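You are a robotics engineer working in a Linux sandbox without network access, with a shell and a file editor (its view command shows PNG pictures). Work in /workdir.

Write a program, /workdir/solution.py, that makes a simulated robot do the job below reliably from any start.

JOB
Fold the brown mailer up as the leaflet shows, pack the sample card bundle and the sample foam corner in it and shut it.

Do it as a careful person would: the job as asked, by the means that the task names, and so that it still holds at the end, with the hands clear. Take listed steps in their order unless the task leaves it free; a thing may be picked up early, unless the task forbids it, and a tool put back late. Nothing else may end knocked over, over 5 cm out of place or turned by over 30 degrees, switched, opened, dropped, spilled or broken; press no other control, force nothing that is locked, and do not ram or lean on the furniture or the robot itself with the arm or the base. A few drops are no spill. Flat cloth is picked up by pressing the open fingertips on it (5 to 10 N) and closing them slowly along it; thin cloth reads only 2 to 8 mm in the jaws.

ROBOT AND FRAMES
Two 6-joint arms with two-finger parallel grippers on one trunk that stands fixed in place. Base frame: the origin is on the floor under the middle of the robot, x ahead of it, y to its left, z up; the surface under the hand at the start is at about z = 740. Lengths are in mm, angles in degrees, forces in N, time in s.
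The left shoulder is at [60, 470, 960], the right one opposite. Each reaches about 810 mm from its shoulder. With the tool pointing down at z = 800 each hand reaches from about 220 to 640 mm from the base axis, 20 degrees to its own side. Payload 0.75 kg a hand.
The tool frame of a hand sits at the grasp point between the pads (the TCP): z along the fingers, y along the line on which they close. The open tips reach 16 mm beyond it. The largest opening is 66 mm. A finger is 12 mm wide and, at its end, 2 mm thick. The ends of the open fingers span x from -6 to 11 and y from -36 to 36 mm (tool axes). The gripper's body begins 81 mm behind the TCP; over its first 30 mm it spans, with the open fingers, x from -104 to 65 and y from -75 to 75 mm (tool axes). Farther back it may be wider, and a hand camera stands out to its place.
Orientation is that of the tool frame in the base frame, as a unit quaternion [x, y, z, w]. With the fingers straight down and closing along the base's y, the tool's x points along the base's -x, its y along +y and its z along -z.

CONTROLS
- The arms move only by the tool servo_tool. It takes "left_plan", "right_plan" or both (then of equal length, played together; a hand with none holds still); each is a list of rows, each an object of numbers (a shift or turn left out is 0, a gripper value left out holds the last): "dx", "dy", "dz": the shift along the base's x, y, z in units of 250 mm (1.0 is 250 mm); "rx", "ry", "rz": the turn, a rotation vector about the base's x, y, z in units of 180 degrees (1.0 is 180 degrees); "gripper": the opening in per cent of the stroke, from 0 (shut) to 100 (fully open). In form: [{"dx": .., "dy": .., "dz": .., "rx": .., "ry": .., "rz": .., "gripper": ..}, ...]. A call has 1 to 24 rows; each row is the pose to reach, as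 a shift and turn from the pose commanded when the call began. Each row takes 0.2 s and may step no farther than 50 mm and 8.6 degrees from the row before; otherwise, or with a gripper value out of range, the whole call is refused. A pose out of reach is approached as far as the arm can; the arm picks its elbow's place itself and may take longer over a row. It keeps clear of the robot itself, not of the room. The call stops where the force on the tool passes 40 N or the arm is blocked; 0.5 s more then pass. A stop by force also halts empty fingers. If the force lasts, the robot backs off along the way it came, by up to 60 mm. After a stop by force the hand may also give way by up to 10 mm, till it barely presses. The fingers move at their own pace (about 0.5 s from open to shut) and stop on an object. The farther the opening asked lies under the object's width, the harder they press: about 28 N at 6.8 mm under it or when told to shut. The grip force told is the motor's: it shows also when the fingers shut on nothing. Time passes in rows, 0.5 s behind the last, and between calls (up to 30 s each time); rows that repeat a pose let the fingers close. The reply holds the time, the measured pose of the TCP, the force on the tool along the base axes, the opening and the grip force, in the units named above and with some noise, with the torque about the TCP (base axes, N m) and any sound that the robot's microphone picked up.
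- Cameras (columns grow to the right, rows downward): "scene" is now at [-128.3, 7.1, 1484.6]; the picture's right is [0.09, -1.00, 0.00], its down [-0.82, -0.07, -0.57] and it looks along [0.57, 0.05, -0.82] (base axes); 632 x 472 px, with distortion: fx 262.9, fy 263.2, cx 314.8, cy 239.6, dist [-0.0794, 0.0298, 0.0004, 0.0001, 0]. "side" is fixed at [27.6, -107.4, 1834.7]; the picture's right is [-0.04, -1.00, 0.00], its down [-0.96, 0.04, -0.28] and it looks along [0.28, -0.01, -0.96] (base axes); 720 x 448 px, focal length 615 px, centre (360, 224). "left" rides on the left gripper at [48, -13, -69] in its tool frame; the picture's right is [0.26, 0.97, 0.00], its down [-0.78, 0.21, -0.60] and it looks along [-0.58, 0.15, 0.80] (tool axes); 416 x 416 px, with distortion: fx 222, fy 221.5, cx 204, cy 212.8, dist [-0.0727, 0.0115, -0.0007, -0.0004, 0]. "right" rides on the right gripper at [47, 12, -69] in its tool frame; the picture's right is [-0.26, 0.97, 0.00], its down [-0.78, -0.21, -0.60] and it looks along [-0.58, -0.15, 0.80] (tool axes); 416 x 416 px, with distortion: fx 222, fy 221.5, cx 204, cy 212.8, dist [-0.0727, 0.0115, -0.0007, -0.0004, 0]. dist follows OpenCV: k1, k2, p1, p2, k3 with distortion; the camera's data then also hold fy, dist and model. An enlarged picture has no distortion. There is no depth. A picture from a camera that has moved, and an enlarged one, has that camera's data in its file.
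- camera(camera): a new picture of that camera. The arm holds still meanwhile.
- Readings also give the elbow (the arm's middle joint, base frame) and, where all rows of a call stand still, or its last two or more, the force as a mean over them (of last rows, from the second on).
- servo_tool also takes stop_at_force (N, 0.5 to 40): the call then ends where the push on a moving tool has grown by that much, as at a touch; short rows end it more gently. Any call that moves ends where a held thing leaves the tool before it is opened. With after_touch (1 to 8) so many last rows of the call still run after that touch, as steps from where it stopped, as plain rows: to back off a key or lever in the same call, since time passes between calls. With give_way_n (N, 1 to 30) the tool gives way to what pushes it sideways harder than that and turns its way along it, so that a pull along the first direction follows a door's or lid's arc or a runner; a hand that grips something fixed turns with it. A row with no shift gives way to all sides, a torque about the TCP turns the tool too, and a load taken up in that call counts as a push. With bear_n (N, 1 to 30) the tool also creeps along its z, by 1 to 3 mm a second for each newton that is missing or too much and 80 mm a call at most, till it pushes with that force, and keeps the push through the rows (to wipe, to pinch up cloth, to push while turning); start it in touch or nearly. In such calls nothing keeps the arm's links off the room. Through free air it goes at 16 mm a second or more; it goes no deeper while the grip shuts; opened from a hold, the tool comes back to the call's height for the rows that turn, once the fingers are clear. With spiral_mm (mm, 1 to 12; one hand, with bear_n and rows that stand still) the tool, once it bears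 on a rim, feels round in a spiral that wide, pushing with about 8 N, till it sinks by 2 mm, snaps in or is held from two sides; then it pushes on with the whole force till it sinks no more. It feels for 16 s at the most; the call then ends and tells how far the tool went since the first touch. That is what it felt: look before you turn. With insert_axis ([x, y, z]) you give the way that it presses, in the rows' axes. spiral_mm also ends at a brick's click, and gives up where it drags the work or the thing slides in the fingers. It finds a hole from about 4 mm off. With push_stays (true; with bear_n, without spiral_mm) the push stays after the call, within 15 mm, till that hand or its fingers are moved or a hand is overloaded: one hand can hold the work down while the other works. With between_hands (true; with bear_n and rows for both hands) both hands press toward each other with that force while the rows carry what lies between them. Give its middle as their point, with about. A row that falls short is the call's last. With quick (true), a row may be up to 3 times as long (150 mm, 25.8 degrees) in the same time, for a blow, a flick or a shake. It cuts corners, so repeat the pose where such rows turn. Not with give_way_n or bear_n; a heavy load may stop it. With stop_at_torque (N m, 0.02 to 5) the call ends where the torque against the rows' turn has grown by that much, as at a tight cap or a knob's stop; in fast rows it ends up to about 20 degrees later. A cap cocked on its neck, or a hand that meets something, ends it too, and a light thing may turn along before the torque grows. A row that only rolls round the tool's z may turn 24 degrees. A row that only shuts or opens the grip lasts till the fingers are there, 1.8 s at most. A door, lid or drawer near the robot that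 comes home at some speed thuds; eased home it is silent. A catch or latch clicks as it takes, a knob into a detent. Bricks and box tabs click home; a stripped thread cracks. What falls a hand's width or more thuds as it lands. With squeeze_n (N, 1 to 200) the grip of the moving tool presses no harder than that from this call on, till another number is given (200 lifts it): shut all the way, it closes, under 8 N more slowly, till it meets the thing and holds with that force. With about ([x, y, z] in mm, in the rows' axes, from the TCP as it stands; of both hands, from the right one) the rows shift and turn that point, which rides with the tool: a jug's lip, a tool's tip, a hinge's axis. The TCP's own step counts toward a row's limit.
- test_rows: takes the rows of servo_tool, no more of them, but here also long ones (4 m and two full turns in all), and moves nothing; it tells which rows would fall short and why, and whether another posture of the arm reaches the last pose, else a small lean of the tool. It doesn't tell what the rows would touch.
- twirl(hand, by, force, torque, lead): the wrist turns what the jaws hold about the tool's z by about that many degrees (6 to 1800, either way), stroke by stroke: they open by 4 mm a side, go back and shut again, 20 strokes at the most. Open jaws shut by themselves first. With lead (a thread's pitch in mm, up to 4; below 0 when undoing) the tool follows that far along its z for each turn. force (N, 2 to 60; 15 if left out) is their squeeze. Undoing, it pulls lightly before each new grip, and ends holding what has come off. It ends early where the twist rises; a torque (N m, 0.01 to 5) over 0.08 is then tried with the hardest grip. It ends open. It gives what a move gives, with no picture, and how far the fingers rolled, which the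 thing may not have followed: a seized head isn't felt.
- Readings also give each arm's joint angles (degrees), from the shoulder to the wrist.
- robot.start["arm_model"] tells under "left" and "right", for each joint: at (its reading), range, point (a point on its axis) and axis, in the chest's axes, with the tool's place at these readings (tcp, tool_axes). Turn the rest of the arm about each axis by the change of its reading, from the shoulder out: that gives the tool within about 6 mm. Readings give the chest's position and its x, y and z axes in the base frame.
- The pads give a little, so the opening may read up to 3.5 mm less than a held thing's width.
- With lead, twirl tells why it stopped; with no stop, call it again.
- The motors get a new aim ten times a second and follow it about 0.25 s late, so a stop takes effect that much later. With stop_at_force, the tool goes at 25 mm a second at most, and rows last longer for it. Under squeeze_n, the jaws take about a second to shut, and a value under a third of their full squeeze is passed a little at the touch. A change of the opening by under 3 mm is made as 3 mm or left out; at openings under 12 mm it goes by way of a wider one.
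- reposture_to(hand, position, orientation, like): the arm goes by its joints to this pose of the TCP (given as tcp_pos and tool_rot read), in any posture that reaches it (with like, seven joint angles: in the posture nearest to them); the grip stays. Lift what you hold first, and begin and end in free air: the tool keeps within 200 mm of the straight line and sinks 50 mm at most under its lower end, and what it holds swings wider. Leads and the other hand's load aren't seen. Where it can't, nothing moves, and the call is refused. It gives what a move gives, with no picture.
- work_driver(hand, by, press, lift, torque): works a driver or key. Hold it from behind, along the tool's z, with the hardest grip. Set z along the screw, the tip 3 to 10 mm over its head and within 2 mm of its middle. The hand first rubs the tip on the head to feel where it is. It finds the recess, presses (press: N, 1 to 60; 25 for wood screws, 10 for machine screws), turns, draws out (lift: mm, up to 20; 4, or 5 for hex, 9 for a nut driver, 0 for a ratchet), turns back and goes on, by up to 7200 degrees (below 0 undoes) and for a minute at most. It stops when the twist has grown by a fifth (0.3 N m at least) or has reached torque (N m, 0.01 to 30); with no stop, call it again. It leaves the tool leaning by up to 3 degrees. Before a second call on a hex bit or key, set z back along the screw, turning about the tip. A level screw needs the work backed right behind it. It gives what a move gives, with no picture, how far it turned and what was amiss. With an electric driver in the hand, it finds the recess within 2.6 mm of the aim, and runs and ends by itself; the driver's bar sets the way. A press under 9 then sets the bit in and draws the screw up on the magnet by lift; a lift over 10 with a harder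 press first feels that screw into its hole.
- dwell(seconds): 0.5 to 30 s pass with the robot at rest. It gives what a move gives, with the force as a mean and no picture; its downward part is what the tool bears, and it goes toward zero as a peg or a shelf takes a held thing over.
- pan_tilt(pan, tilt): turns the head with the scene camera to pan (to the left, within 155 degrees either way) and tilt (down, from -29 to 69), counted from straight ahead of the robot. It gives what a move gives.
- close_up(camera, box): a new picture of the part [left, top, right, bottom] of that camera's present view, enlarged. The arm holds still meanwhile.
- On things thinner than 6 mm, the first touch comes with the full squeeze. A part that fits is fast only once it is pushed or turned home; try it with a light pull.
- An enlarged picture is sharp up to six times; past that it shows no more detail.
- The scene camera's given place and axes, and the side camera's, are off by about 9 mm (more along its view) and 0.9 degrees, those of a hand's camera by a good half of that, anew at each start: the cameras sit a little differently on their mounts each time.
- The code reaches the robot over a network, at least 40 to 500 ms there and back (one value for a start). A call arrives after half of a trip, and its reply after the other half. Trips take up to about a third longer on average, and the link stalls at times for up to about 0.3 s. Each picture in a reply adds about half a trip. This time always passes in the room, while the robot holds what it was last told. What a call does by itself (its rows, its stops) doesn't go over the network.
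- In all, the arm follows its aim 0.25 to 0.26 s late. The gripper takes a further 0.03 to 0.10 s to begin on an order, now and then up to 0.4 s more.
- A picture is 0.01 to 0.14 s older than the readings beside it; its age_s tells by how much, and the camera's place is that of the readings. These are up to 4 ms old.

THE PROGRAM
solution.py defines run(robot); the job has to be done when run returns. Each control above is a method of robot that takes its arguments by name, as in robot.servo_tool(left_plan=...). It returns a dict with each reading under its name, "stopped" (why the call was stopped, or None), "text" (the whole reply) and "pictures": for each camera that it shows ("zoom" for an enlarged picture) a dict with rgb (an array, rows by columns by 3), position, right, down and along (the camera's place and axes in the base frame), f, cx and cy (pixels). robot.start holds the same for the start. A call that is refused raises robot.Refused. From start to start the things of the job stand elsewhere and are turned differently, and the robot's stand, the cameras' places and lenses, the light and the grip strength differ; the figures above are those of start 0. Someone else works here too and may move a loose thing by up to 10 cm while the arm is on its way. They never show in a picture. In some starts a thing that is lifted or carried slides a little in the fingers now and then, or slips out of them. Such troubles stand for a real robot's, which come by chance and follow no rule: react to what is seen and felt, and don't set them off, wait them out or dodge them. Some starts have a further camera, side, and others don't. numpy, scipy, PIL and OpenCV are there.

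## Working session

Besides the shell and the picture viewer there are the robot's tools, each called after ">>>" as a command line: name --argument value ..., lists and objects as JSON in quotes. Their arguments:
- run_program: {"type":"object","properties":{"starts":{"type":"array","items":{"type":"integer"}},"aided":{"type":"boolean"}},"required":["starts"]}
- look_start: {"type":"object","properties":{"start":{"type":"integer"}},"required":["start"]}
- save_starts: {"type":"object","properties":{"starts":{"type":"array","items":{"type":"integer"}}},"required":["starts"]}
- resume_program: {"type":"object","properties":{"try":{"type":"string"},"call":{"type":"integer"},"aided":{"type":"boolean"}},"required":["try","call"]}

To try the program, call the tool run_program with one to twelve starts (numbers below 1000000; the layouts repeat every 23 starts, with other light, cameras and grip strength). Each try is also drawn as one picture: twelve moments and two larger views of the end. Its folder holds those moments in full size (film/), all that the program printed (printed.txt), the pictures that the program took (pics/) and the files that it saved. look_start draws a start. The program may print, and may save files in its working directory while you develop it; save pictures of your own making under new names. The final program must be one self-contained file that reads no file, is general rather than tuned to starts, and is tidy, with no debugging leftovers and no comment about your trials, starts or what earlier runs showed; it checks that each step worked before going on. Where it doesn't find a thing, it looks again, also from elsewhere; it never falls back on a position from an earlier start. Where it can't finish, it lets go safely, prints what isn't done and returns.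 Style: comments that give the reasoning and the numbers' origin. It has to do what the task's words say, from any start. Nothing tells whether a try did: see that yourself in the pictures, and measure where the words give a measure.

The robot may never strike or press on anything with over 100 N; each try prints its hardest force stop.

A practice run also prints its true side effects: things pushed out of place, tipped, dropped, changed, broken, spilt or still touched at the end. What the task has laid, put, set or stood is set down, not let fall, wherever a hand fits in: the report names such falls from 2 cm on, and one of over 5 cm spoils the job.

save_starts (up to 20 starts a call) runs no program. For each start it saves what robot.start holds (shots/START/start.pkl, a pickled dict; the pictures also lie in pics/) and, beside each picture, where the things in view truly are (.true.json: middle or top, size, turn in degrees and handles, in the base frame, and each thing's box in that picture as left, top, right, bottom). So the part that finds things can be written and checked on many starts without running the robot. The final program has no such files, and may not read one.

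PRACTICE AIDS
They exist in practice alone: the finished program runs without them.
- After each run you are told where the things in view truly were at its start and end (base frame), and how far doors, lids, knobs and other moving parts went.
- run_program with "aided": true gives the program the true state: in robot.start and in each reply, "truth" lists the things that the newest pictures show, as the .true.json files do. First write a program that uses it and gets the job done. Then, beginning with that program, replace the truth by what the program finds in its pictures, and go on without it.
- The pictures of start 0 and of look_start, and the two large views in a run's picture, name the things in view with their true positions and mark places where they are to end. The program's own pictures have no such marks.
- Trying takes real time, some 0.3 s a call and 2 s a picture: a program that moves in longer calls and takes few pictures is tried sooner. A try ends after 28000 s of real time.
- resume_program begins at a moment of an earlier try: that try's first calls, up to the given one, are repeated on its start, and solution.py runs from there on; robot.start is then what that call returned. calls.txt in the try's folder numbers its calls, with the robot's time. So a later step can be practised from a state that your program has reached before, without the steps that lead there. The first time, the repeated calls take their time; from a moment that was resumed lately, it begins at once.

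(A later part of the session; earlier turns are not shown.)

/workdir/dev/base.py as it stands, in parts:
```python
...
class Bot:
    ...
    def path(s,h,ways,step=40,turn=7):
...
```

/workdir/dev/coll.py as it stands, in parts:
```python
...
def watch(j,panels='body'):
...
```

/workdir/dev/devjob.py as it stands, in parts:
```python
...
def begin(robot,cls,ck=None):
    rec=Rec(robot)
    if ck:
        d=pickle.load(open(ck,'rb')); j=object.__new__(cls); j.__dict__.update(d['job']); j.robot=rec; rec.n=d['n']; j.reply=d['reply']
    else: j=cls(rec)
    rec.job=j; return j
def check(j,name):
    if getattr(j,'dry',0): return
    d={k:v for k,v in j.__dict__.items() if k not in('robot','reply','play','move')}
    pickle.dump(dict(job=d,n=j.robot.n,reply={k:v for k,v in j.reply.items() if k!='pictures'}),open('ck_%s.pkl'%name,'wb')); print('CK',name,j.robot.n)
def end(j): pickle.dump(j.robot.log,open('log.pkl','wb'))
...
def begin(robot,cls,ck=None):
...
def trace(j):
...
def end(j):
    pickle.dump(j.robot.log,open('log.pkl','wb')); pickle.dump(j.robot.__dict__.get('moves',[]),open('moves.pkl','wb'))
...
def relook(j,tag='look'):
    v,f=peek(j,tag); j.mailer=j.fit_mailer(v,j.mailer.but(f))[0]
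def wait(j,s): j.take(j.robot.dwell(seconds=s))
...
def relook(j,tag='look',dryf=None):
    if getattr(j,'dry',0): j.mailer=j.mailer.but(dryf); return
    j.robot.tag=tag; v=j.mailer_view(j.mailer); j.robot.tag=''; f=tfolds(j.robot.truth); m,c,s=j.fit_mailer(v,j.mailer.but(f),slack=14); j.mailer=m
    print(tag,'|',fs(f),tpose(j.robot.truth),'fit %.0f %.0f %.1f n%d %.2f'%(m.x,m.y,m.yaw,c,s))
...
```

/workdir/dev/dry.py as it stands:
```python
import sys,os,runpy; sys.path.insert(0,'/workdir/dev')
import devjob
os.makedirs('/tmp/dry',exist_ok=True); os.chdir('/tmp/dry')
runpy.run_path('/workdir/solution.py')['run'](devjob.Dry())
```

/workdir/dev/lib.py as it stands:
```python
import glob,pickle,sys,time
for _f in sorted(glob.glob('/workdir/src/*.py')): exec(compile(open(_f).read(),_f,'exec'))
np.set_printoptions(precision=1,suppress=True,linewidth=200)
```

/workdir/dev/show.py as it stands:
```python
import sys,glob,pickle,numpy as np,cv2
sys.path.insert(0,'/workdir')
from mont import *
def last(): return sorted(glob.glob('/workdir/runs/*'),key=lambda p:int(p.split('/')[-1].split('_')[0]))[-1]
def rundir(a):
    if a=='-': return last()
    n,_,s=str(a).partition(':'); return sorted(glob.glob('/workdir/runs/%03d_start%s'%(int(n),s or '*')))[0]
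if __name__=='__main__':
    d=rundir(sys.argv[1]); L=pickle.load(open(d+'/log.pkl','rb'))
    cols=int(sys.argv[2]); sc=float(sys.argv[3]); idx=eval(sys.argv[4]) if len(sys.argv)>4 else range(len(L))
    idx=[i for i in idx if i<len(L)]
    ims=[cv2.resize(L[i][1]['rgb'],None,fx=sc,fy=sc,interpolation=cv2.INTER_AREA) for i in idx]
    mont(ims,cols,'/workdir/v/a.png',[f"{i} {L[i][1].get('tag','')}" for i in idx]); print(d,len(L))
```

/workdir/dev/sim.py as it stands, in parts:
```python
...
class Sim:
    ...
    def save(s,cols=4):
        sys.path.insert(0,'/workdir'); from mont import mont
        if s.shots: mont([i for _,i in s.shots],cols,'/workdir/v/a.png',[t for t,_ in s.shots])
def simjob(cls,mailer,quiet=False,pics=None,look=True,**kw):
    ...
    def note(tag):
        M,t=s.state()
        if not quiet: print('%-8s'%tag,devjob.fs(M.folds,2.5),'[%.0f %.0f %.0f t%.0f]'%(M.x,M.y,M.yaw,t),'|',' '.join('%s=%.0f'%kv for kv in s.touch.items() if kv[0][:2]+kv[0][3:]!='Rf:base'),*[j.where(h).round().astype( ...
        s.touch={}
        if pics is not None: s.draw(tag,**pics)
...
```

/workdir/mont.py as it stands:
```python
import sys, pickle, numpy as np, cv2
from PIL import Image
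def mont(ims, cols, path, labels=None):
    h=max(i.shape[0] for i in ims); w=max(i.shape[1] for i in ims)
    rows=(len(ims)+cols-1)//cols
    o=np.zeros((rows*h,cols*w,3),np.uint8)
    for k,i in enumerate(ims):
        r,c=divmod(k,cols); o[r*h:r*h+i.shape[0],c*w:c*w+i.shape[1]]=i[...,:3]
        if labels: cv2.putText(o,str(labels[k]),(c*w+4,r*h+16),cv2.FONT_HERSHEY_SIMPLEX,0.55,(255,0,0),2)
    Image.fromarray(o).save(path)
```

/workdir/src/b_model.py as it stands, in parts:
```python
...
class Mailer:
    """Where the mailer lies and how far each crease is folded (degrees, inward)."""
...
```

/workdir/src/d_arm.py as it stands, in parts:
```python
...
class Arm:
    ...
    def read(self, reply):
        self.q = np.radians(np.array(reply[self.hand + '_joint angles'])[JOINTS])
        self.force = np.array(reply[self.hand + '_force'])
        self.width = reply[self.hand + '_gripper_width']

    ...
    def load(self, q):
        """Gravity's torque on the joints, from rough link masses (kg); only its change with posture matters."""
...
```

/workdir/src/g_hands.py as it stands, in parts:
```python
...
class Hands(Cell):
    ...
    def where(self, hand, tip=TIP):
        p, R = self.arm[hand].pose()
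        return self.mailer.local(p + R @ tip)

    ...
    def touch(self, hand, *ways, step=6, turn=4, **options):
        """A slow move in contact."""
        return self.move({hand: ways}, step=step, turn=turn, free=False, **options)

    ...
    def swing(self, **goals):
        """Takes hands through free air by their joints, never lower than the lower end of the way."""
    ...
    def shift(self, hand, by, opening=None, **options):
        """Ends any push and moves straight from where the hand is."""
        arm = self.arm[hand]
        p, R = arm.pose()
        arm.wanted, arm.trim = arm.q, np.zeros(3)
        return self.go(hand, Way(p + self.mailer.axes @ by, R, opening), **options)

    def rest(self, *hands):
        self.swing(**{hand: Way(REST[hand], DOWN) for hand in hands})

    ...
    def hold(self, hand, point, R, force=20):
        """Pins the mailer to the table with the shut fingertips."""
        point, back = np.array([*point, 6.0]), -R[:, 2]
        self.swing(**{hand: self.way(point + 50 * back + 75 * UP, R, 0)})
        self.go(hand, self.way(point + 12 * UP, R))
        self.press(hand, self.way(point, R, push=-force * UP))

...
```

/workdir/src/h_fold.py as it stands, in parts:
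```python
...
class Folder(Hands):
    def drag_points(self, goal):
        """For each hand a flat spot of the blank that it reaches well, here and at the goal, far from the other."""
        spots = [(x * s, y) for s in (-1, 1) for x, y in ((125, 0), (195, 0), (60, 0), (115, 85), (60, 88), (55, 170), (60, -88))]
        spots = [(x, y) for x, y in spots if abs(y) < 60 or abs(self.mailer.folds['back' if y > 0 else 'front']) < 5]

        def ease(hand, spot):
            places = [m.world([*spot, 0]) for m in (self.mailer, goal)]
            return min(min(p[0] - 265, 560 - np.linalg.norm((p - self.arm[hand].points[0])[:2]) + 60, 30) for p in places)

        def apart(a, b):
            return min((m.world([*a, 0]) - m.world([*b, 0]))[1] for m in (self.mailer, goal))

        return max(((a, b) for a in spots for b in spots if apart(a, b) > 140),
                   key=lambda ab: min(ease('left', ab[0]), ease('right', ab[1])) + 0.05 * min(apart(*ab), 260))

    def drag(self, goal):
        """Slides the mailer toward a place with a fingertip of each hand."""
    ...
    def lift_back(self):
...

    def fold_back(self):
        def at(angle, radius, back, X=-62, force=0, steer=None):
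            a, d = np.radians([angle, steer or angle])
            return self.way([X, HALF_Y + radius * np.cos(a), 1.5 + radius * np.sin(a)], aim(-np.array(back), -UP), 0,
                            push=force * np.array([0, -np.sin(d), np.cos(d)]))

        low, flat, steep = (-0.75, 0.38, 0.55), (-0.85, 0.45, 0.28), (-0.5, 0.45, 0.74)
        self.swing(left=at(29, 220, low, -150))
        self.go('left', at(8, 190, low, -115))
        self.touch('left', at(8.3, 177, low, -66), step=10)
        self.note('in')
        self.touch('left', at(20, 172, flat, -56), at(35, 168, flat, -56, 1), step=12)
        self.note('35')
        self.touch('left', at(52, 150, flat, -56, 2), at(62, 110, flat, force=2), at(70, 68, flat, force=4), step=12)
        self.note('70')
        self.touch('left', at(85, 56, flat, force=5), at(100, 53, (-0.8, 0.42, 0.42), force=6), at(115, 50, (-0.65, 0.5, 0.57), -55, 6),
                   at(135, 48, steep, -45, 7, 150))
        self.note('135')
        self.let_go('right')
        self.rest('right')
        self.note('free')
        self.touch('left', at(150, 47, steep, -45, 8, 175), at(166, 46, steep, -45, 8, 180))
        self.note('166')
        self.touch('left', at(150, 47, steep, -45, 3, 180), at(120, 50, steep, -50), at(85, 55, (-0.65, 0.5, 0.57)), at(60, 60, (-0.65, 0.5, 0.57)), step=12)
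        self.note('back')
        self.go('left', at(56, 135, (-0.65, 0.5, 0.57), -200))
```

View /workdir/v/a.png

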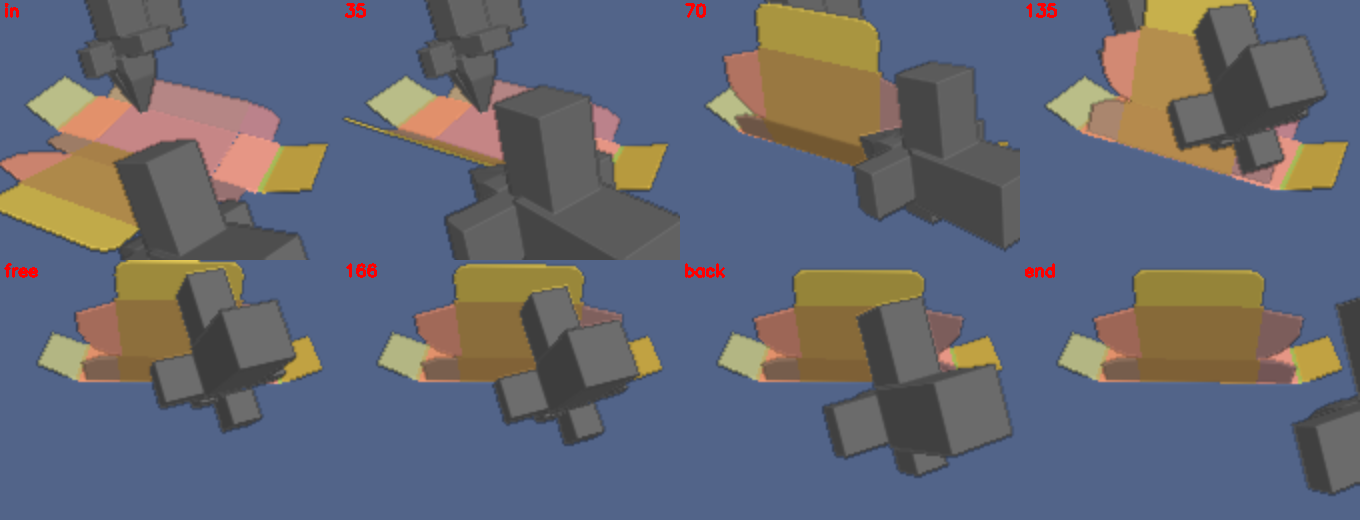

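```bash
cd /workdir/dev; cat > s1.py <<'E'
from sim import *
def fold_back(self,F=1.0):
    def at(angle, radius, back, X=-62, force=0, steer=None):
        a, d = np.radians([angle, steer or angle])
        return self.way([X, HALF_Y + radius * np.cos(a), 1.5 + radius * np.sin(a)], aim(-np.array(back), -UP), 0,
                        push=F*force * np.array([0, -np.sin(d), np.cos(d)]))
    def radius():
        _, y, z = self.where('left')
        return np.clip(np.hypot(y - HALF_Y, z - 1.5), 44, 56)
    low, flat, mid, steep = (-0.75, 0.38, 0.55), (-0.85, 0.45, 0.28), (-0.65, 0.55, 0.52), (-0.55, 0.52, 0.65)
    self.swing(left=at(29, 220, low, -150))
    self.go('left', at(8, 190, low, -115))
    self.touch('left', at(8.3, 177, low, -66), step=10)
    self.touch('left', at(20, 172, flat, -56), at(35, 168, flat, -56, 1), step=12)
    self.touch('left', at(52, 150, flat, -56, 2), at(62, 110, flat, -56, 2), at(70, 68, flat, -50, 4), step=12)
    self.note('70')
    self.touch('left', at(85, 57, flat, -48, 6), at(100, 55, (-0.75, 0.5, 0.42), -46, 8))
    self.note('100')
    self.touch('left', at(112, radius(), mid, -45, 9, 125), at(124, radius(), mid, -45, 13, 152))
    self.note('leave')
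    self.shift('right', 8 * UP, step=6, free=False); self.note('up')
    self.shift('right', [110,0,45]); self.rest('right')
    self.note('free')
    self.touch('left', at(140, radius(), steep, -45, 13, 165), at(155, radius(), steep, -45, 12, 175), at(166, radius(), steep, -45, 11, 180))
    self.note('166')
    self.touch('left', at(150, 48, steep, -45, 5, 180), at(120, 50, steep, -50), at(85, 55, mid), at(60, 60, mid), step=12)
    self.note('back')
    self.go('left', at(56, 135, mid, -200))
def test(back=19,quiet=False,hp=(76,-44),hf=[-0.8,-0.05,-1],hc=[1,0.6,0],fk={},**kw):
    j=simjob(Folder,Mailer(350,90,-75,{'back':back,'front':22,'left inner':24,'right inner':24}),quiet,pics=None if quiet else dict(eye=(-60,-520,420),at=(20,20,70)),**kw)
    j.hold('right',hp,aim(hf,hc)); fold_back(j,**fk); j.note('end')
    j.sim.save(); return j
if __name__=='__main__':
  try: test()
  except Failed as e: print(e)
  for c in ([0,-1,0],[-1,-0.5,0],[-1,0.3,0]):
    try: test(hc=c)
    except Failed as e: print(c,e)
E
time python3 s1.py 2>&1 | cut -c1-190
```

```text
   ! press:69 touch:26 r table=6(cam);
   ! touch:26 l lim=6(j1);
70       back=66 front=22 li=24 lw=5 lid=26 ri=24 [350 90 -75 t0] | Lf+:flap=2 Lf-:flap=2 Lf-:lid=9 Lf-:lw=3 [-49  85  73]
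100      back=103 front=22 li=24 lw=5 ri=24 rw=-10 [349 90 -75 t0] | Lf-:lid=10 Lf-:back=4 Rrail:rw=1 [-45  45  62]
leave    back=121 front=22 li=24 lw=5 lid=-15 ri=24 rw=-35 [349 90 -75 t0] | Lf-:back=15 Lf-:lid=9 Rrail:rw=2 [-44  28  53]
up       back=120 front=22 li=24 lw=5 lid=-15 ri=24 rw=-34 [348 90 -75 t0] | Lf-:back=14 Rrail:rw=2 [-45  29  51] [ 78 -48  11]
free     back=129 front=22 li=24 lw=5 lid=-3 ri=24 rw=-17 [339 88 -74 t0] | Lf-:back=12 Rrail:rw=2 base:lbe=1 base:rbe=1 lbe:lo=1 rbe:ro=1 [-46  17  42]
166      back=143 front=22 lbe=-10 li=24 lw=5 lid=-3 rbe=-10 ri=24 rw=-17 [339 88 -74 t0] | Lf-:back=24 base:lbe=78 base:rbe=78 lbe:lo=10 rbe:ro=10 [-45  12  31]
back     back=78 front=22 lbe=-6 li=24 lw=5 rbe=-6 ri=24 rw=-17 [299 72 -62 t0] | base:lbe=38 base:rbe=38 Lf-:back=16 lbe:lo=5 rbe:ro=5 [-62  87  54]
end      back=78 front=22 lbe=-6 li=24 lw=5 rbe=-6 ri=24 rw=-17 [299 72 -62 t0] |  [-201  133  114]
   ! touch:26 l lim=6(j1);
70       back=66 front=22 li=24 lw=5 lid=26 ri=24 [350 90 -75 t0] | Lf+:flap=3 Lf-:flap=2 Lf-:lid=11 Lf-:lw=4 [-49  85  73]
100      back=101 front=22 li=24 lw=5 lid=4 ri=24 rw=-26 [349 89 -75 t0] | Lf-:lid=11 Rd405:rw=2 Lf-:back=4 [-45  47  62]
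leave    back=124 front=22 li=24 lw=5 lid=-12 ri=24 rw=-31 [349 89 -75 t0] | Lf-:lid=7 Rd405:rw=4 Lf-:back=15 Rrail:rw=3 [-44  26  51]
up       back=123 front=22 li=24 lw=5 lid=-12 ri=24 rw=-28 [347 89 -75 t0] | Lf-:back=13 Rrail:rw=2 Rd405:rw=3 [-44  26  50] [ 80 -47   8]
free     back=132 front=22 li=24 lw=5 lid=-4 ri=24 rw=-13 [343 89 -75 t0] | Lf-:back=12 Rrail:rw=3 base:lbe=2 base:rbe=2 lbe:lo=1 rbe:ro=1 [-45  18  44]
166      back=144 front=22 lbe=-12 li=24 lw=5 lid=-3 rbe=-12 ri=24 rw=-13 [343 89 -75 t0] | base:lbe=104 base:rbe=104 Lf-:back=25 lbe:lo=10 rbe:ro=10 [-44  13  33]
back     back=79 front=22 lbe=-8 li=24 lw=5 rbe=-8 ri=24 rw=-13 [303 71 -63 t0] | base:lbe=54 base:rbe=54 Lf-:back=17 lbe:lo=4 rbe:ro=4 Lrail:lw=1 [-62  87  54]
end      back=79 front=22 lbe=-8 li=24 lw=5 rbe=-8 ri=24 rw=-13 [303 71 -63 t0] |  [-201  133  114]
   ! touch:26 l lim=6(j1);
70       back=66 front=22 li=24 lw=4 lid=26 ri=24 [350 90 -75 t0] | Lf+:flap=2 Lf-:flap=2 Lf-:lid=9 Lf-:lw=3 [-49  85  73]
100      back=102 front=22 li=24 lw=4 lid=3 ri=24 rw=-10 [349 90 -75 t0] | Lf-:lid=7 Lf-:back=4 Rrail:rw=1 [-44  45  62]
leave    back=120 front=22 li=24 lw=4 lid=-16 ri=24 rw=-29 [349 90 -75 t0] | Lf-:back=15 Lf-:lid=5 Rrail:rw=2 [-44  28  54]
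up       back=120 front=22 li=24 lw=4 lid=-16 ri=24 rw=-29 [348 90 -74 t0] | Lf-:back=14 Rrail:rw=4 [-44  29  51] [ 78 -48  12]
free     back=131 front=22 li=24 lw=4 lid=-3 ri=24 rw=-12 [344 89 -74 t0] | Lf-:back=13 Rrail:rw=3 rbe:ro=1 base:lbe=1 base:rbe=1 lbe:lo=0 [-46  18  44]
166      back=144 front=22 lbe=-12 li=24 lw=4 lid=-3 rbe=-12 ri=24 rw=-12 [344 89 -74 t0] | base:lbe=102 base:rbe=102 Lf-:back=25 lbe:lo=10 rbe:ro=10 [-44  13  33]
back     back=79 front=22 lbe=-8 li=24 lw=5 rbe=-8 ri=24 rw=-12 [300 71 -61 t0] | base:lbe=53 base:rbe=53 Lf-:back=17 lbe:lo=4 rbe:ro=4 Ld405:flap=1 [-62  87  54]
end      back=79 front=22 lbe=-8 li=24 lw=5 rbe=-8 ri=24 rw=-12 [300 71 -61 t0] |  [-201  133  114]
   ! touch:26 l lim=6(j1);
70       back=61 front=22 li=24 lw=5 lid=25 ri=24 [344 91 -72 t0] | Lf+:flap=3 Lf-:flap=3 Lf-:lid=8 Lf-:lw=4 [-50  84  71]
100      back=99 front=22 li=24 lw=5 lid=9 ri=24 [343 91 -72 t0] | Lf-:lid=9 Lf-:back=3 [-44  42  61]
leave    back=118 front=22 li=24 lw=5 lid=-11 ri=24 rw=-16 [343 91 -72 t0] | Lf-:lid=6 Lf-:back=13 Rcam:rw=2 [-43  24  51]
up       back=117 front=22 li=24 lw=5 lid=-11 ri=24 rw=-16 [342 91 -72 t0] | Lf-:back=12 Rcam:rw=2 [-44  25  50] [ 77 -46  14]
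free     back=121 front=22 li=24 lw=5 lid=-5 ri=24 rw=-8 [336 90 -71 t0] | Lf-:back=10 Rcam:rw=1 [-46  19  44]
166      back=142 front=22 lbe=-8 li=24 lw=5 lid=-4 rbe=-8 ri=24 rw=-8 [336 90 -71 t0] | Lf-:back=22 base:lbe=61 base:rbe=61 lbe:lo=10 rbe:ro=10 [-44  10  31]
back     back=78 front=22 lbe=-5 li=24 lw=5 rbe=-5 ri=24 rw=-8 [295 70 -59 t0] | base:lbe=28 base:rbe=28 Lf-:back=15 lbe:lo=5 rbe:ro=5 Lrail:lw=2 Ld405:flap=1 [-62  87  54]
end      back=78 front=22 lbe=-5 li=24 lw=5 rbe=-5 ri=24 rw=-8 [295 70 -59 t0] |  [-201  133  114]
real	0m24.318s
user	0m23.778s
sys	0m0.139s
```

```bash
cd /workdir; cat > dev/lay.py <<'E'
import json,glob
for s in range(23):
    f=sorted(glob.glob('/workdir/shots/%d/**/*scene.true.json'%s,recursive=True))[0]
    T=json.load(open(f)); T=T if isinstance(T,list) else T.get('things',T)
    if s==0: print([t['name'] for t in T]); print([t for t in T if 'mailer ' not in t['name']])
    print(s,*['%s %s %s'%(t['name'].split()[-1],[round(v) for v in t.get('centre',t.get('top'))[:2]],t.get('yaw')) for t in T if 'mailer ' not in t['name'] and 'goal' not in t['name']])
E
python3 dev/lay.py; cat dev/tops.py
```

```text
['brown mailer', 'sample card bundle', 'brown mailer inside', 'sample foam corner', 'brown mailer left wall top', 'brown mailer left outer wall', 'brown mailer left inner wall', 'brown mailer left back ear', 'brown mailer left front ear', 'brown mailer back wall', 'brown mailer front wall', 'brown mailer left lid wing', 'brown mailer right back ear', 'brown mailer right lid wing', 'brown mailer lid', 'brown mailer right outer wall']
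[{'name': 'brown mailer', 'centre': [289.0, -76.0, 741.0], 'size': [186.0, 113.0, 3.0], 'yaw': -112.0, 'tilt': 0, 'foot_top_z': [740.0, 743.0], 'box': [322, 246, 391, 293]}, {'name': 'sample card bundle', 'centre': [326.0, 258.0, 748.0], 'size': [50.0, 90.0, 17.0], 'yaw': 141.0, 'tilt': 0, 'foot_top_z': [740.0, 757.0], 'box': [241, 237, 270, 264]}, {'name': 'sample foam corner', 'centre': [416.0, -374.0, 748.0], 'size': [70.0, 70.0, 17.0], 'yaw': 79.0, 'tilt': 0, 'foot_top_z': [740.0, 757.0], 'box': [435, 232, 457, 256]}]
0 mailer [289, -76] -112.0 bundle [326, 258] 141.0 corner [416, -374] 79.0
1 mailer [302, 64] -97.0 bundle [355, 382] 32.0 corner [315, -273] 108.0
2 mailer [254, -22] -71.0 bundle [280, 314] 172.0 corner [371, -319] 179.0
3 mailer [372, 7] -53.0 bundle [593, 298] -44.0 corner [356, -371] -116.0
4 mailer [354, 116] -79.0 bundle [606, 333] -4.0 corner [311, -274] -94.0
5 mailer [347, -48] -77.0 bundle [448, 329] -13.0 corner [416, -348] -65.0
6 mailer [331, 21] -57.0 bundle [296, 357] -144.0 corner [429, -278] -140.0
7 mailer [323, 23] -92.0 bundle [466, 232] 36.0 corner [463, -242] -61.0
8 mailer [319, -35] -72.0 bundle [301, 400] -92.0 corner [372, -326] -100.0
9 mailer [311, -40] -162.0 bundle [613, 189] 93.0 corner [239, -383] 166.0
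10 mailer [312, -55] -58.0 bundle [401, 231] -147.0 corner [317, -408] -80.0
11 mailer [231, -14] -101.0 bundle [314, 298] 176.0 corner [380, -276] 168.0
12 mailer [387, 130] -88.0 bundle [391, 453] 55.0 corner [531, -172] 33.0
13 mailer [253, -77] -82.0 bundle [281, 252] 71.0 corner [360, -388] -158.0
14 mailer [353, -128] -121.0 bundle [412, 150] -54.0 corner [412, -426] 9.0
15 mailer [328, -53] -111.0 bundle [323, 226] -2.0 corner [343, -340] 90.0
16 mailer [325, -21] -80.0 bundle [371, 244] -78.0 corner [410, -340] -62.0
17 mailer [248, 89] -111.0 bundle [371, 436] 152.0 corner [351, -303] -146.0
18 mailer [326, -28] -123.0 bundle [570, 274] -39.0 corner [451, -327] -56.0
19 mailer [312, -130] -77.0 bundle [450, 192] -41.0 corner [393, -464] -72.0
20 mailer [302, 71] -92.0 bundle [419, 401] -49.0 corner [455, -176] 13.0
21 mailer [279, -58] -113.0 bundle [534, 138] -76.0 corner [305, -322] -94.0
22 mailer [274, -75] -64.0 bundle [377, 243] 7.0 corner [283, -391] -101.0
from lib import *
sys.path.insert(0,'/workdir')
from mont import *
ims=[]
for s in range(23):
    st=pickle.load(open('/workdir/shots/%d/start.pkl'%s,'rb')); v=View(st['pictures']['scene'])
    xs,ys=np.arange(800,140,-4.),np.arange(600,-600,-4.)
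    im=table_map(v,v.rgb,xs,ys).astype(np.uint8).copy()
    for x in (200,400,600): cv2.line(im,(0,int((800-x)/4)),(300,int((800-x)/4)),(255,255,0),1)
    cv2.line(im,(150,0),(150,200),(255,255,0),1)
    ims.append(im)
mont(ims,5,'/workdir/v/a.png',[str(i) for i in range(23)])
```

```bash
cd /workdir/dev; python3 tops.py
```

```text
(no output)
```

View /workdir/v/a.png

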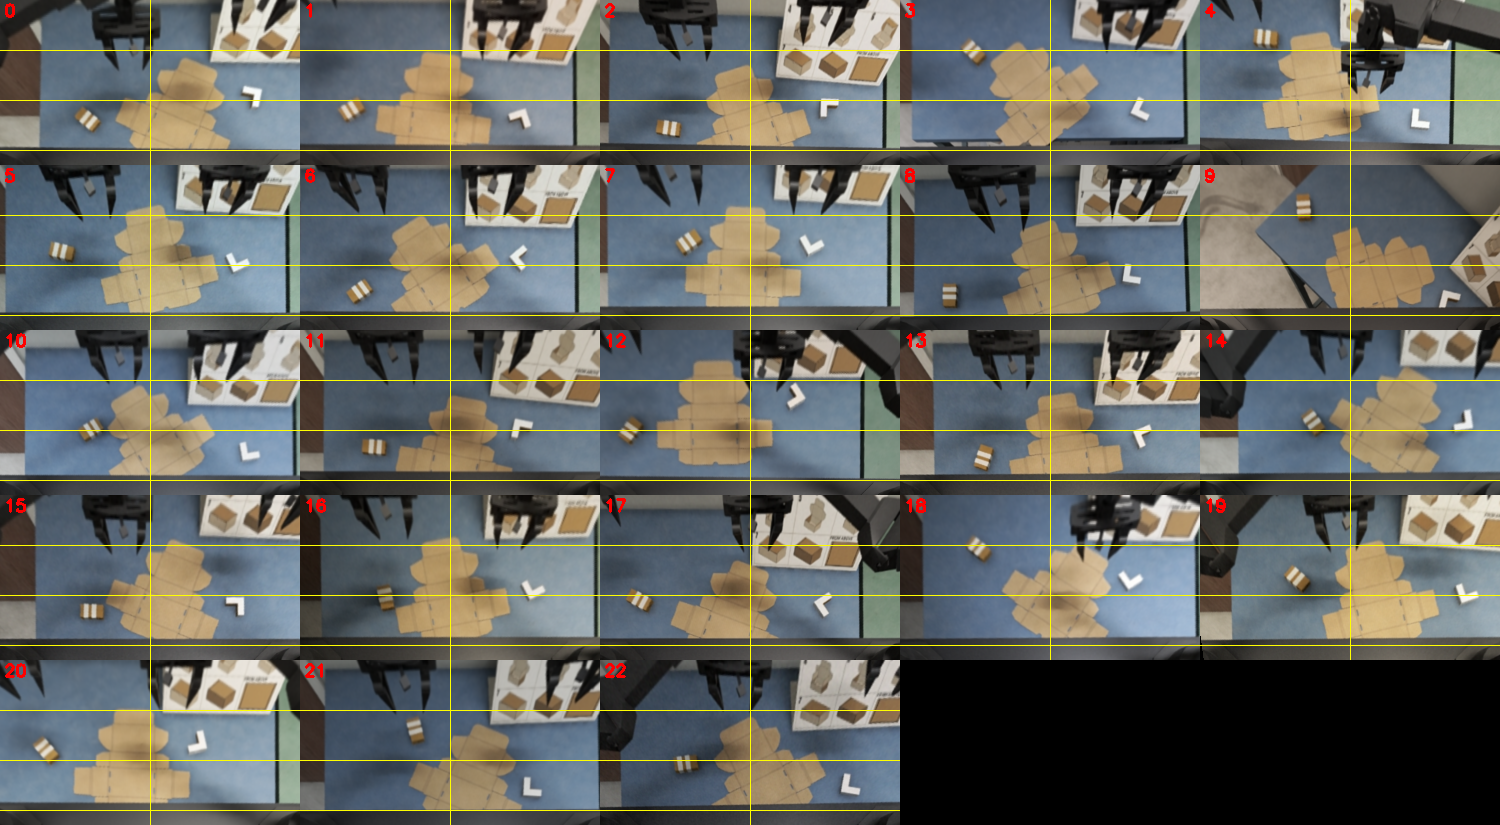

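```bash
cd /workdir; python3 - <<'E'
import re
s=open('src/h_fold.py').read()
i=s.index('    def fold_back(self):')
new=open('dev/s1.py').read()
new=new[new.index('def fold_back'):new.index('def test')].replace(',F=1.0','').replace('F*force','force')
s=s[:i]+''.join('    '+l if l.strip() else l for l in new.splitlines(True))
s=s.replace("""        spots = [(x * s, y) for s in (-1, 1) for x, y in ((125, 0), (195, 0), (60, 0), (115, 85), (60, 88), (55, 170), (60, -88))]
        spots = [(x, y) for x, y in spots if abs(y) < 60 or abs(self.mailer.folds['back' if y > 0 else 'front']) < 5]
""","""        spots = [(x * SIDE[hand], y) for hand in HANDS for x, y, crease in (
            (60, 0, None), (120, 0, f'{hand} outer'), (195, 0, f'{hand} inner'), (115, 85, 'back'), (60, 88, 'back'),
            (55, 170, 'back'), (60, -88, 'front')) if abs(self.mailer.folds.get(crease, 0)) < 5]
""")
open('src/h_fold.py','w').write(s)
E
cat > solution.py <<'E'
import sys; sys.path.insert(0,'/workdir/dev')
from devjob import *
from coll import *
def run(robot):
    j=begin(robot,Folder,'/workdir/runs/042_start12/ck_lifts.pkl')
    if getattr(j,'dry',0): watch(j,False)
    try:
        trace(j)
        for k in range(2):
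            j.drag(Mailer(350,90,-75)); relook(j)
        check(j,'atB')
        j.hold('right',(76,-44),aim([-0.8,-0.05,-1],[0,-1,0]))
        for k in range(3):
            j.lift_back(); j.rest('left'); relook(j,dryf=dict(back=19))
            if j.mailer.folds['back']>8: break
        else: return
        check(j,'backlift')
        j.fold_back(); j.rest('left'); relook(j); check(j,'back')
    finally: end(j)
E
python3 dev/dry.py
```

```text
   ! fold_back:159 touch:26 l lim=6(j1);
```

>>> resume_program --try "042_start12" --call 76 --aided true

```text
start 12: the program ran to its end; ended at 242 s after 59 calls; force stops 0; side effects: none; picture: runs/049_start12/film.png
truly, at the start (base frame, mm): brown mailer middle [387.0, 130.0, 741.0], turned -88.0 degrees; sample card bundle middle [391.0, 453.0, 748.0], turned 55.0 degrees; brown mailer inside top [391.0, 130.0, 743.0], turned -88.0 degrees; sample foam corner middle [531.0, -172.0, 748.0], turned 33.0 degrees; brown mailer right wall top middle [391.0, -30.0, 741.0], turned to 0.0 degrees (shut 90.0, open 0.0); brown mailer right inner wall middle [392.0, -64.0, 741.0], turned to 0.0 degrees (shut 90.0, open 0.0); brown mailer right outer wall middle [391.0, 5.0, 741.0], turned to -0.0 degrees (shut 90.0, open 0.0); brown mailer right front ear middle [304.0, 13.0, 741.0], turned to -0.0 degrees (shut 90.0, open 0.0); brown mailer right back ear middle [477.0, 18.0, 741.0], turned to 0.0 degrees (shut 90.0, open 0.0); brown mailer front wall middle [300.0, 128.0, 741.0], turned to 0.0 degrees (shut 90.0, open 0.0); brown mailer back wall middle [475.0, 132.0, 741.0], turned to -0.0 degrees (shut 90.0, open 0.0); brown mailer left wall top middle [383.0, 290.0, 741.0], turned to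 0.0 degrees (shut 90.0, open 0.0); brown mailer left outer wall middle [384.0, 255.0, 741.0], turned to -0.0 degrees (shut 90.0, open 0.0); brown mailer left inner wall middle [382.0, 324.0, 741.0], turned to 0.0 degrees (shut 90.0, open 0.0); brown mailer left front ear middle [298.0, 243.0, 741.0], turned to -0.0 degrees (shut 90.0, open 0.0); brown mailer right lid wing middle [565.0, 30.0, 741.0], turned to 0.0 degrees (shut 90.0, open 0.0)
truly, at the end (base frame, mm): brown mailer middle [292.0, 52.0, 741.0], turned -49.0 degrees; sample card bundle middle [391.0, 453.0, 748.0], turned 55.0 degrees; brown mailer inside top [295.0, 55.0, 743.0], turned -49.0 degrees; sample foam corner middle [531.0, -172.0, 748.0], turned 33.0 degrees; brown mailer left lid wing middle [303.0, 201.0, 849.0], turned to 1.3 degrees (shut 90.0, open 0.0); brown mailer tuck flap middle [400.0, 146.0, 922.0], turned to 0.0 degrees (shut 90.0, open 0.0); brown mailer left back ear middle [268.0, 183.0, 769.0], turned to 0.4 degrees (shut 90.0, open 0.0); brown mailer lid middle [372.0, 121.0, 849.0], turned to -4.1 degrees (shut 90.0, open 0.0); brown mailer left inner wall middle [167.0, 197.0, 754.0], turned to 24.1 degrees (shut 90.0, open 0.0); brown mailer left wall top middle [187.0, 173.0, 742.0], turned to -0.7 degrees (shut 90.0, open 0.0); brown mailer left outer wall middle [210.0, 146.0, 742.0], turned to 0.1 degrees (shut 90.0, open 0.0); brown mailer back wall middle [344.0, 97.0, 771.0], turned to 67.2 degrees (shut 90.0, open 0.0); brown mailer right front ear middle [303.0, -90.0, 752.0], turned to -0.0 degrees (shut 90.0, open 0.0); brown mailer right inner wall middle [419.0, -95.0, 742.0], turned to 0.2 degrees (shut 90.0, open 0.0); brown mailer right lid wing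 middle [442.0, 42.0, 849.0], turned to -1.3 degrees (shut 90.0, open 0.0); brown mailer left front ear middle [153.0, 83.0, 752.0], turned to -0.4 degrees (shut 90.0, open 0.0)
truly, parts that move: brown mailer right wall top turns from 90 (shut) to 0 (open) degrees: 0 at the start, -0.1 to 0.2 on the way, 0.2 at the end; brown mailer right inner wall turns from 90 (shut) to 0 (open) degrees: 0 at the start, 0 to 0.2 on the way, 0.2 at the end; brown mailer right outer wall turns from 90 (shut) to 0 (open) degrees: -0 at the start, -0 to 1.8 on the way, 0 at the end; brown mailer right front ear turns from 90 (shut) to 0 (open) degrees: -0 at the start, -0 to -0 on the way, -0 at the end; brown mailer right back ear turns from 90 (shut) to 0 (open) degrees: 0 at the start, 0 to 0.3 on the way, 0.3 at the end; brown mailer front wall turns from 90 (shut) to 0 (open) degrees: 0 at the start, 0 to 23.9 on the way, 20.1 at the end; brown mailer back wall turns from 90 (shut) to 0 (open) degrees: -0 at the start, -0.1 to 128.4 on the way, 67.2 at the end; brown mailer left wall top turns from 90 (shut) to 0 (open) degrees: 0 at the start, -0.7 to 0.5 on the way, -0.7 at the end
look | front=24 li=25 [358.0, 98.0, -79.0, 0] fit 362 97 -79.1 n275 0.81
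look | front=24 li=25 [350.0, 92.0, -77.0, 0] fit 354 92 -77.1 n278 0.81
CK atB 96
look | back=15 front=20 li=24 [347.0, 92.0, -75.0, 0] fit 351 92 -75.6 n232 0.81
CK backlift 111
  70 l[-49,76,67] w0 F[0,3,2] r[77,-43,4] w0 F[-1,0,25] | back=77 front=20 lw=4 lid=6 [347,92,-76,0]
  100 l[-44,35,53] w0 F[-1,3,0] r[77,-43,4] w0 F[-1,1,26] | back=113 front=20 [345,93,-74,0]
  leave l[-44,25,46] w0 F[2,8,13] r[77,-43,4] w0 F[-1,1,24] | back=127 front=20 lid=-17 rw=-3 [344,93,-74,0]
  up l[-44,23,45] w0 F[1,7,13] r[75,-46,9] w0 F[-1,0,-3] | back=128 front=20 lid=-20 rw=-3 [344,93,-74,0]
  free l[-48,3,31] w0 F[0,0,0] | back=78 front=20 li=24 lid=-4 [304,64,-52,0]
  166 l[-53,-2,6] w0 F[-5,0,10] | back=78 front=20 li=24 lid=-4 [292,52,-49,0]
  back l[-63,86,53] w0 F[-1,-2,0] | back=67 li=24 lid=-4 [292,52,-49,0]
look | back=67 li=24 lid=-4 [292.0, 52.0, -49.0, 0] fit 370 87 -74.6 n15 0.04
CK back 135
```

```bash
cd /workdir; python3 dev/show.py 49 3 0.75 "[3,4,5,6,7,8]"
```

```text
/workdir/runs/049_start12 11
```

View /workdir/v/a.png

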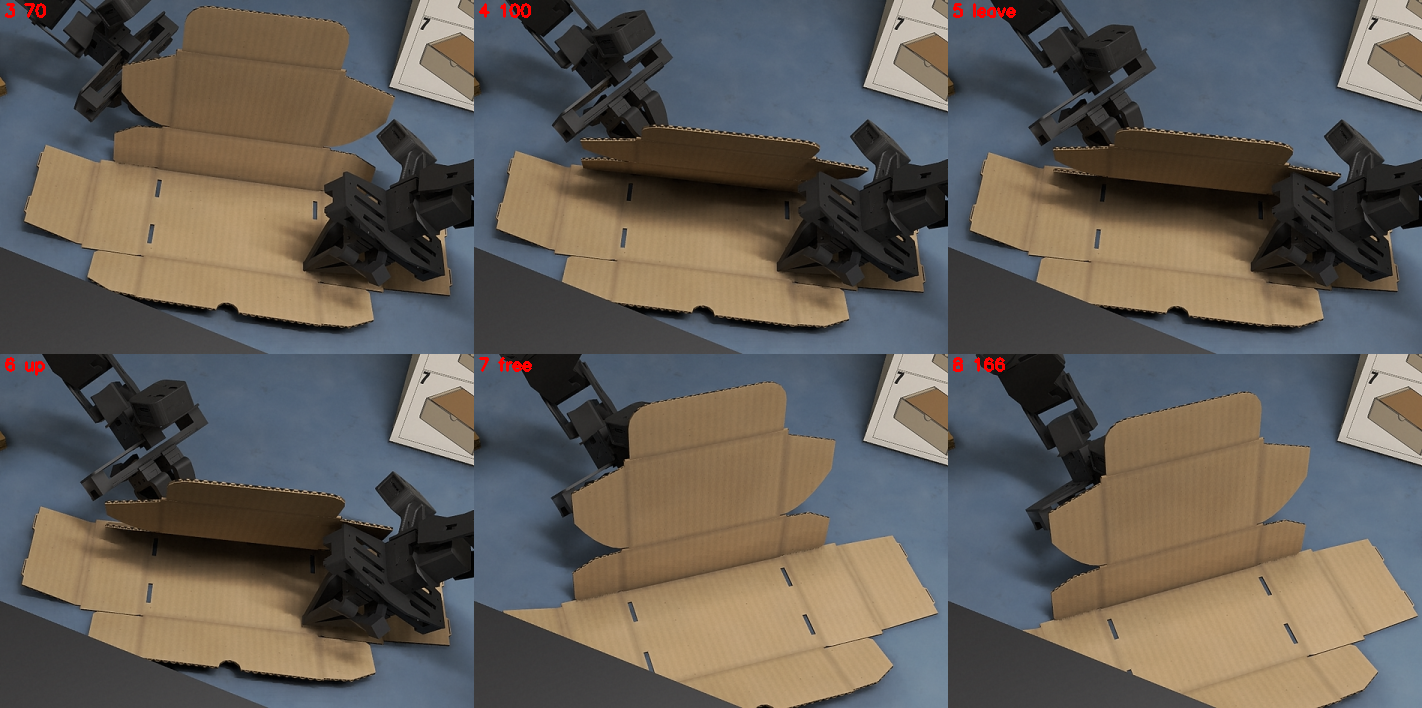

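```bash
cd /workdir; cat > solution.py <<'E'
import sys; sys.path.insert(0,'/workdir/dev')
from devjob import *
from coll import *
def run(robot):
    j=begin(robot,Folder,'/workdir/runs/036_start12/ck_front.pkl')
    if getattr(j,'dry',0): watch(j,False)
    try:
        trace(j)
        for a in j.arm.values(): a.trim=np.zeros(3)
        print(j.where('left'),j.where('right'),j.mailer.folds['front'])
        j.hold('right',(70,38),aim([-0.7,-0.2,-1],[0,-1,0]))
        R=aim([0.35,0.25,-1],[-1,0,0])
        def at(angle,r=48,force=0):
            a=np.radians(angle)
            return j.way([-40,-HALF_Y-r*np.cos(a),1.5+r*np.sin(a)],R,0,push=force*np.array([0,np.sin(a),np.cos(a)]))
        j.swing(left=at(70,140)); j.go('left',at(52,80),at(52,50))
        for top,w in ((118,0),(118,30),(135,0),(150,0),(168,0)):
            j.touch('left',*[at(a,force=(a-60)/18) for a in np.linspace(75,top,5)],step=8)
            for k in range(w//15): j.wait(30)
            j.note('at %d'%top)
            j.touch('left',*[at(a) for a in np.linspace(top-15,52,4)],step=14); j.note('rest')
        j.wait(30); j.note('later')
    finally: end(j)
E
python3 dev/dry.py
```

```text
[-269.5  -78.1  199.6] [529.7 -39.2 194.8] 73.1
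   ! hold:75 go:22 r leaflet=2(d405);
   ! press:69 touch:26 r leaflet=-1(d405);
   ! run:16 go:22 l q5=11;
   ! run:21 touch:26 l q5=10;
   ! run:18 touch:26 l q5=11;
   ! run:21 touch:26 l q5=10;
   ! run:18 touch:26 l q5=11;
   ! run:21 touch:26 l q5=10;
   ! run:18 touch:26 l q5=11;
   ! run:21 touch:26 l q5=10;
   ! run:18 touch:26 l q5=11;
   ! run:21 touch:26 l q5=10;
```

```bash
cd /workdir; sed -i 's/R=aim(\[0.35,0.25,-1\]/R=aim([0.1,0.28,-1]/' solution.py; python3 dev/dry.py | sort | uniq
```

```text
   ! hold:75 go:22 r leaflet=2(d405);
   ! press:69 touch:26 r leaflet=-1(d405);
[-269.5  -78.1  199.6] [529.7 -39.2 194.8] 73.1
```

>>> resume_program --try "036_start12" --call 121 --aided true

```text
start 12: the program ran to its end; ended at 402 s after 29 calls; force stops 1, the hardest at 40 N; side effects: sample box is still touched; picture: runs/050_start12/film.png
truly, at the start (base frame, mm): brown mailer middle [387.0, 130.0, 741.0], turned -88.0 degrees; sample card bundle middle [391.0, 453.0, 748.0], turned 55.0 degrees; brown mailer inside top [391.0, 130.0, 743.0], turned -88.0 degrees; sample foam corner middle [531.0, -172.0, 748.0], turned 33.0 degrees; brown mailer right wall top middle [391.0, -30.0, 741.0], turned to 0.0 degrees (shut 90.0, open 0.0); brown mailer right inner wall middle [392.0, -64.0, 741.0], turned to 0.0 degrees (shut 90.0, open 0.0); brown mailer right outer wall middle [391.0, 5.0, 741.0], turned to -0.0 degrees (shut 90.0, open 0.0); brown mailer right front ear middle [304.0, 13.0, 741.0], turned to -0.0 degrees (shut 90.0, open 0.0); brown mailer right back ear middle [477.0, 18.0, 741.0], turned to 0.0 degrees (shut 90.0, open 0.0); brown mailer front wall middle [300.0, 128.0, 741.0], turned to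 0.0 degrees (shut 90.0, open 0.0); brown mailer back wall middle [475.0, 132.0, 741.0], turned to -0.0 degrees (shut 90.0, open 0.0); brown mailer left wall top middle [383.0, 290.0, 741.0], turned to 0.0 degrees (shut 90.0, open 0.0); brown mailer left outer wall middle [384.0, 255.0, 741.0], turned to -0.0 degrees (shut 90.0, open 0.0); brown mailer left inner wall middle [382.0, 324.0, 741.0], turned to 0.0 degrees (shut 90.0, open 0.0); brown mailer left front ear middle [298.0, 243.0, 741.0], turned to -0.0 degrees (shut 90.0, open 0.0); brown mailer right lid wing middle [565.0, 30.0, 741.0], turned to 0.0 degrees (shut 90.0, open 0.0)
truly, at the end (base frame, mm): brown mailer middle [361.0, 125.0, 741.0], turned -94.0 degrees; sample card bundle middle [391.0, 453.0, 748.0], turned 55.0 degrees; brown mailer inside top [365.0, 125.0, 743.0], turned -94.0 degrees; sample foam corner middle [531.0, -172.0, 748.0], turned 33.0 degrees; brown mailer front wall middle [302.0, 129.0, 773.0], turned to 86.6 degrees (shut 90.0, open 0.0); brown mailer right back ear middle [439.0, 5.0, 742.0], turned to 0.0 degrees (shut 90.0, open 0.0); brown mailer right outer wall middle [352.0, 1.0, 742.0], turned to 0.0 degrees (shut 90.0, open 0.0); brown mailer left front ear middle [298.0, 242.0, 771.0], turned to -29.3 degrees (shut 90.0, open 0.0); brown mailer back wall middle [449.0, 119.0, 741.0], turned to -0.0 degrees (shut 90.0, open 0.0); brown mailer right wall top middle [350.0, -34.0, 741.0], turned to -0.0 degrees (shut 90.0, open 0.0); brown mailer right front ear middle [283.0, 19.0, 771.0], turned to -29.3 degrees (shut 90.0, open 0.0); brown mailer right inner wall middle [347.0, -68.0, 741.0], turned to 0.0 degrees (shut 90.0, open 0.0); brown mailer right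 lid wing middle [528.0, 8.0, 742.0], turned to 0.0 degrees (shut 90.0, open 0.0); brown mailer left outer wall middle [369.0, 250.0, 742.0], turned to 0.1 degrees (shut 90.0, open 0.0); brown mailer lid middle [535.0, 114.0, 741.0], turned to 0.0 degrees (shut 90.0, open 0.0); brown mailer left wall top middle [371.0, 285.0, 742.0], turned to -0.7 degrees (shut 90.0, open 0.0)
truly, parts that move: brown mailer right wall top turns from 90 (shut) to 0 (open) degrees: 0 at the start, 0 to 0 on the way, -0 at the end; brown mailer right inner wall turns from 90 (shut) to 0 (open) degrees: 0 at the start, 0 to 0 on the way, 0 at the end; brown mailer right outer wall turns from 90 (shut) to 0 (open) degrees: -0 at the start, -0 to -0 on the way, 0 at the end; brown mailer right front ear turns from 90 (shut) to 0 (open) degrees: -0 at the start, -59.8 to -0 on the way, -29.3 at the end; brown mailer right back ear turns from 90 (shut) to 0 (open) degrees: 0 at the start, 0 to 0 on the way, 0 at the end; brown mailer front wall turns from 90 (shut) to 0 (open) degrees: 0 at the start, 0 to 154.2 on the way, 86.6 at the end; brown mailer back wall turns from 90 (shut) to 0 (open) degrees: -0 at the start, -0 to -0 on the way, -0 at the end; brown mailer left wall top turns from 90 (shut) to 0 (open) degrees: 0 at the start, -0.7 to 0 on the way, -0.7 at the end
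[-269.5  -78.1  199.6] [529.7 -39.2 194.8] 73.1
  at 118 l[-41,-32,47] w0 F[0,-3,1] r[67,36,4] w0 F[-3,1,23] | front=123 [359,125,-93,0]
  rest l[-40,-84,44] w0 F[0,0,1] r[67,35,4] w0 F[-4,3,24] | front=73 [359,125,-93,0]
  at 118 l[-41,-28,47] w0 F[0,-3,1] r[68,36,5] w0 F[-2,2,24] | front=124 [360,125,-94,0]
  rest l[-41,-83,45] w0 F[1,1,1] r[68,36,5] w0 F[-1,1,25] | front=73 [360,125,-94,0]
  at 135 l[-40,-20,39] w0 F[-1,-5,5] r[68,36,5] w0 F[-3,3,22] | front=136 lfe=-3 rfe=-3 [360,125,-94,0]
  rest l[-40,-84,44] w0 F[0,1,1] r[68,36,5] w0 F[-2,3,23] | front=76 [360,125,-94,0]
  at 150 l[-35,-16,33] w0 F[-2,-10,14] r[68,36,5] w0 F[-3,2,22] | front=145 lfe=-21 rfe=-21 [360,125,-94,0]
  rest l[-38,-84,46] w0 F[1,1,0] r[68,36,5] w0 F[-1,0,24] | front=81 lfe=-8 rfe=-8 [360,125,-94,0]
STOP 145 stopped in row 15 (left hand): the force on the tool passed its limit at 40 N (the readings are from after the stop); the commanded pose is now the measured one
  at 168 l[-40,-10,27] w0 F[0,-2,2] r[67,35,5] w0 F[1,1,3] | front=154 lfe=-56 rfe=-56 [360,125,-94,0]
  rest l[-40,-85,44] w0 F[1,1,-1] r[68,35,5] w0 F[0,1,2] | front=87 lfe=-29 rfe=-29 [361,125,-94,0]
  later l[-39,-87,46] w0 F[1,0,0] r[68,35,5] w0 F[0,0,0] | front=87 lfe=-29 rfe=-29 [361,125,-94,0]
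```

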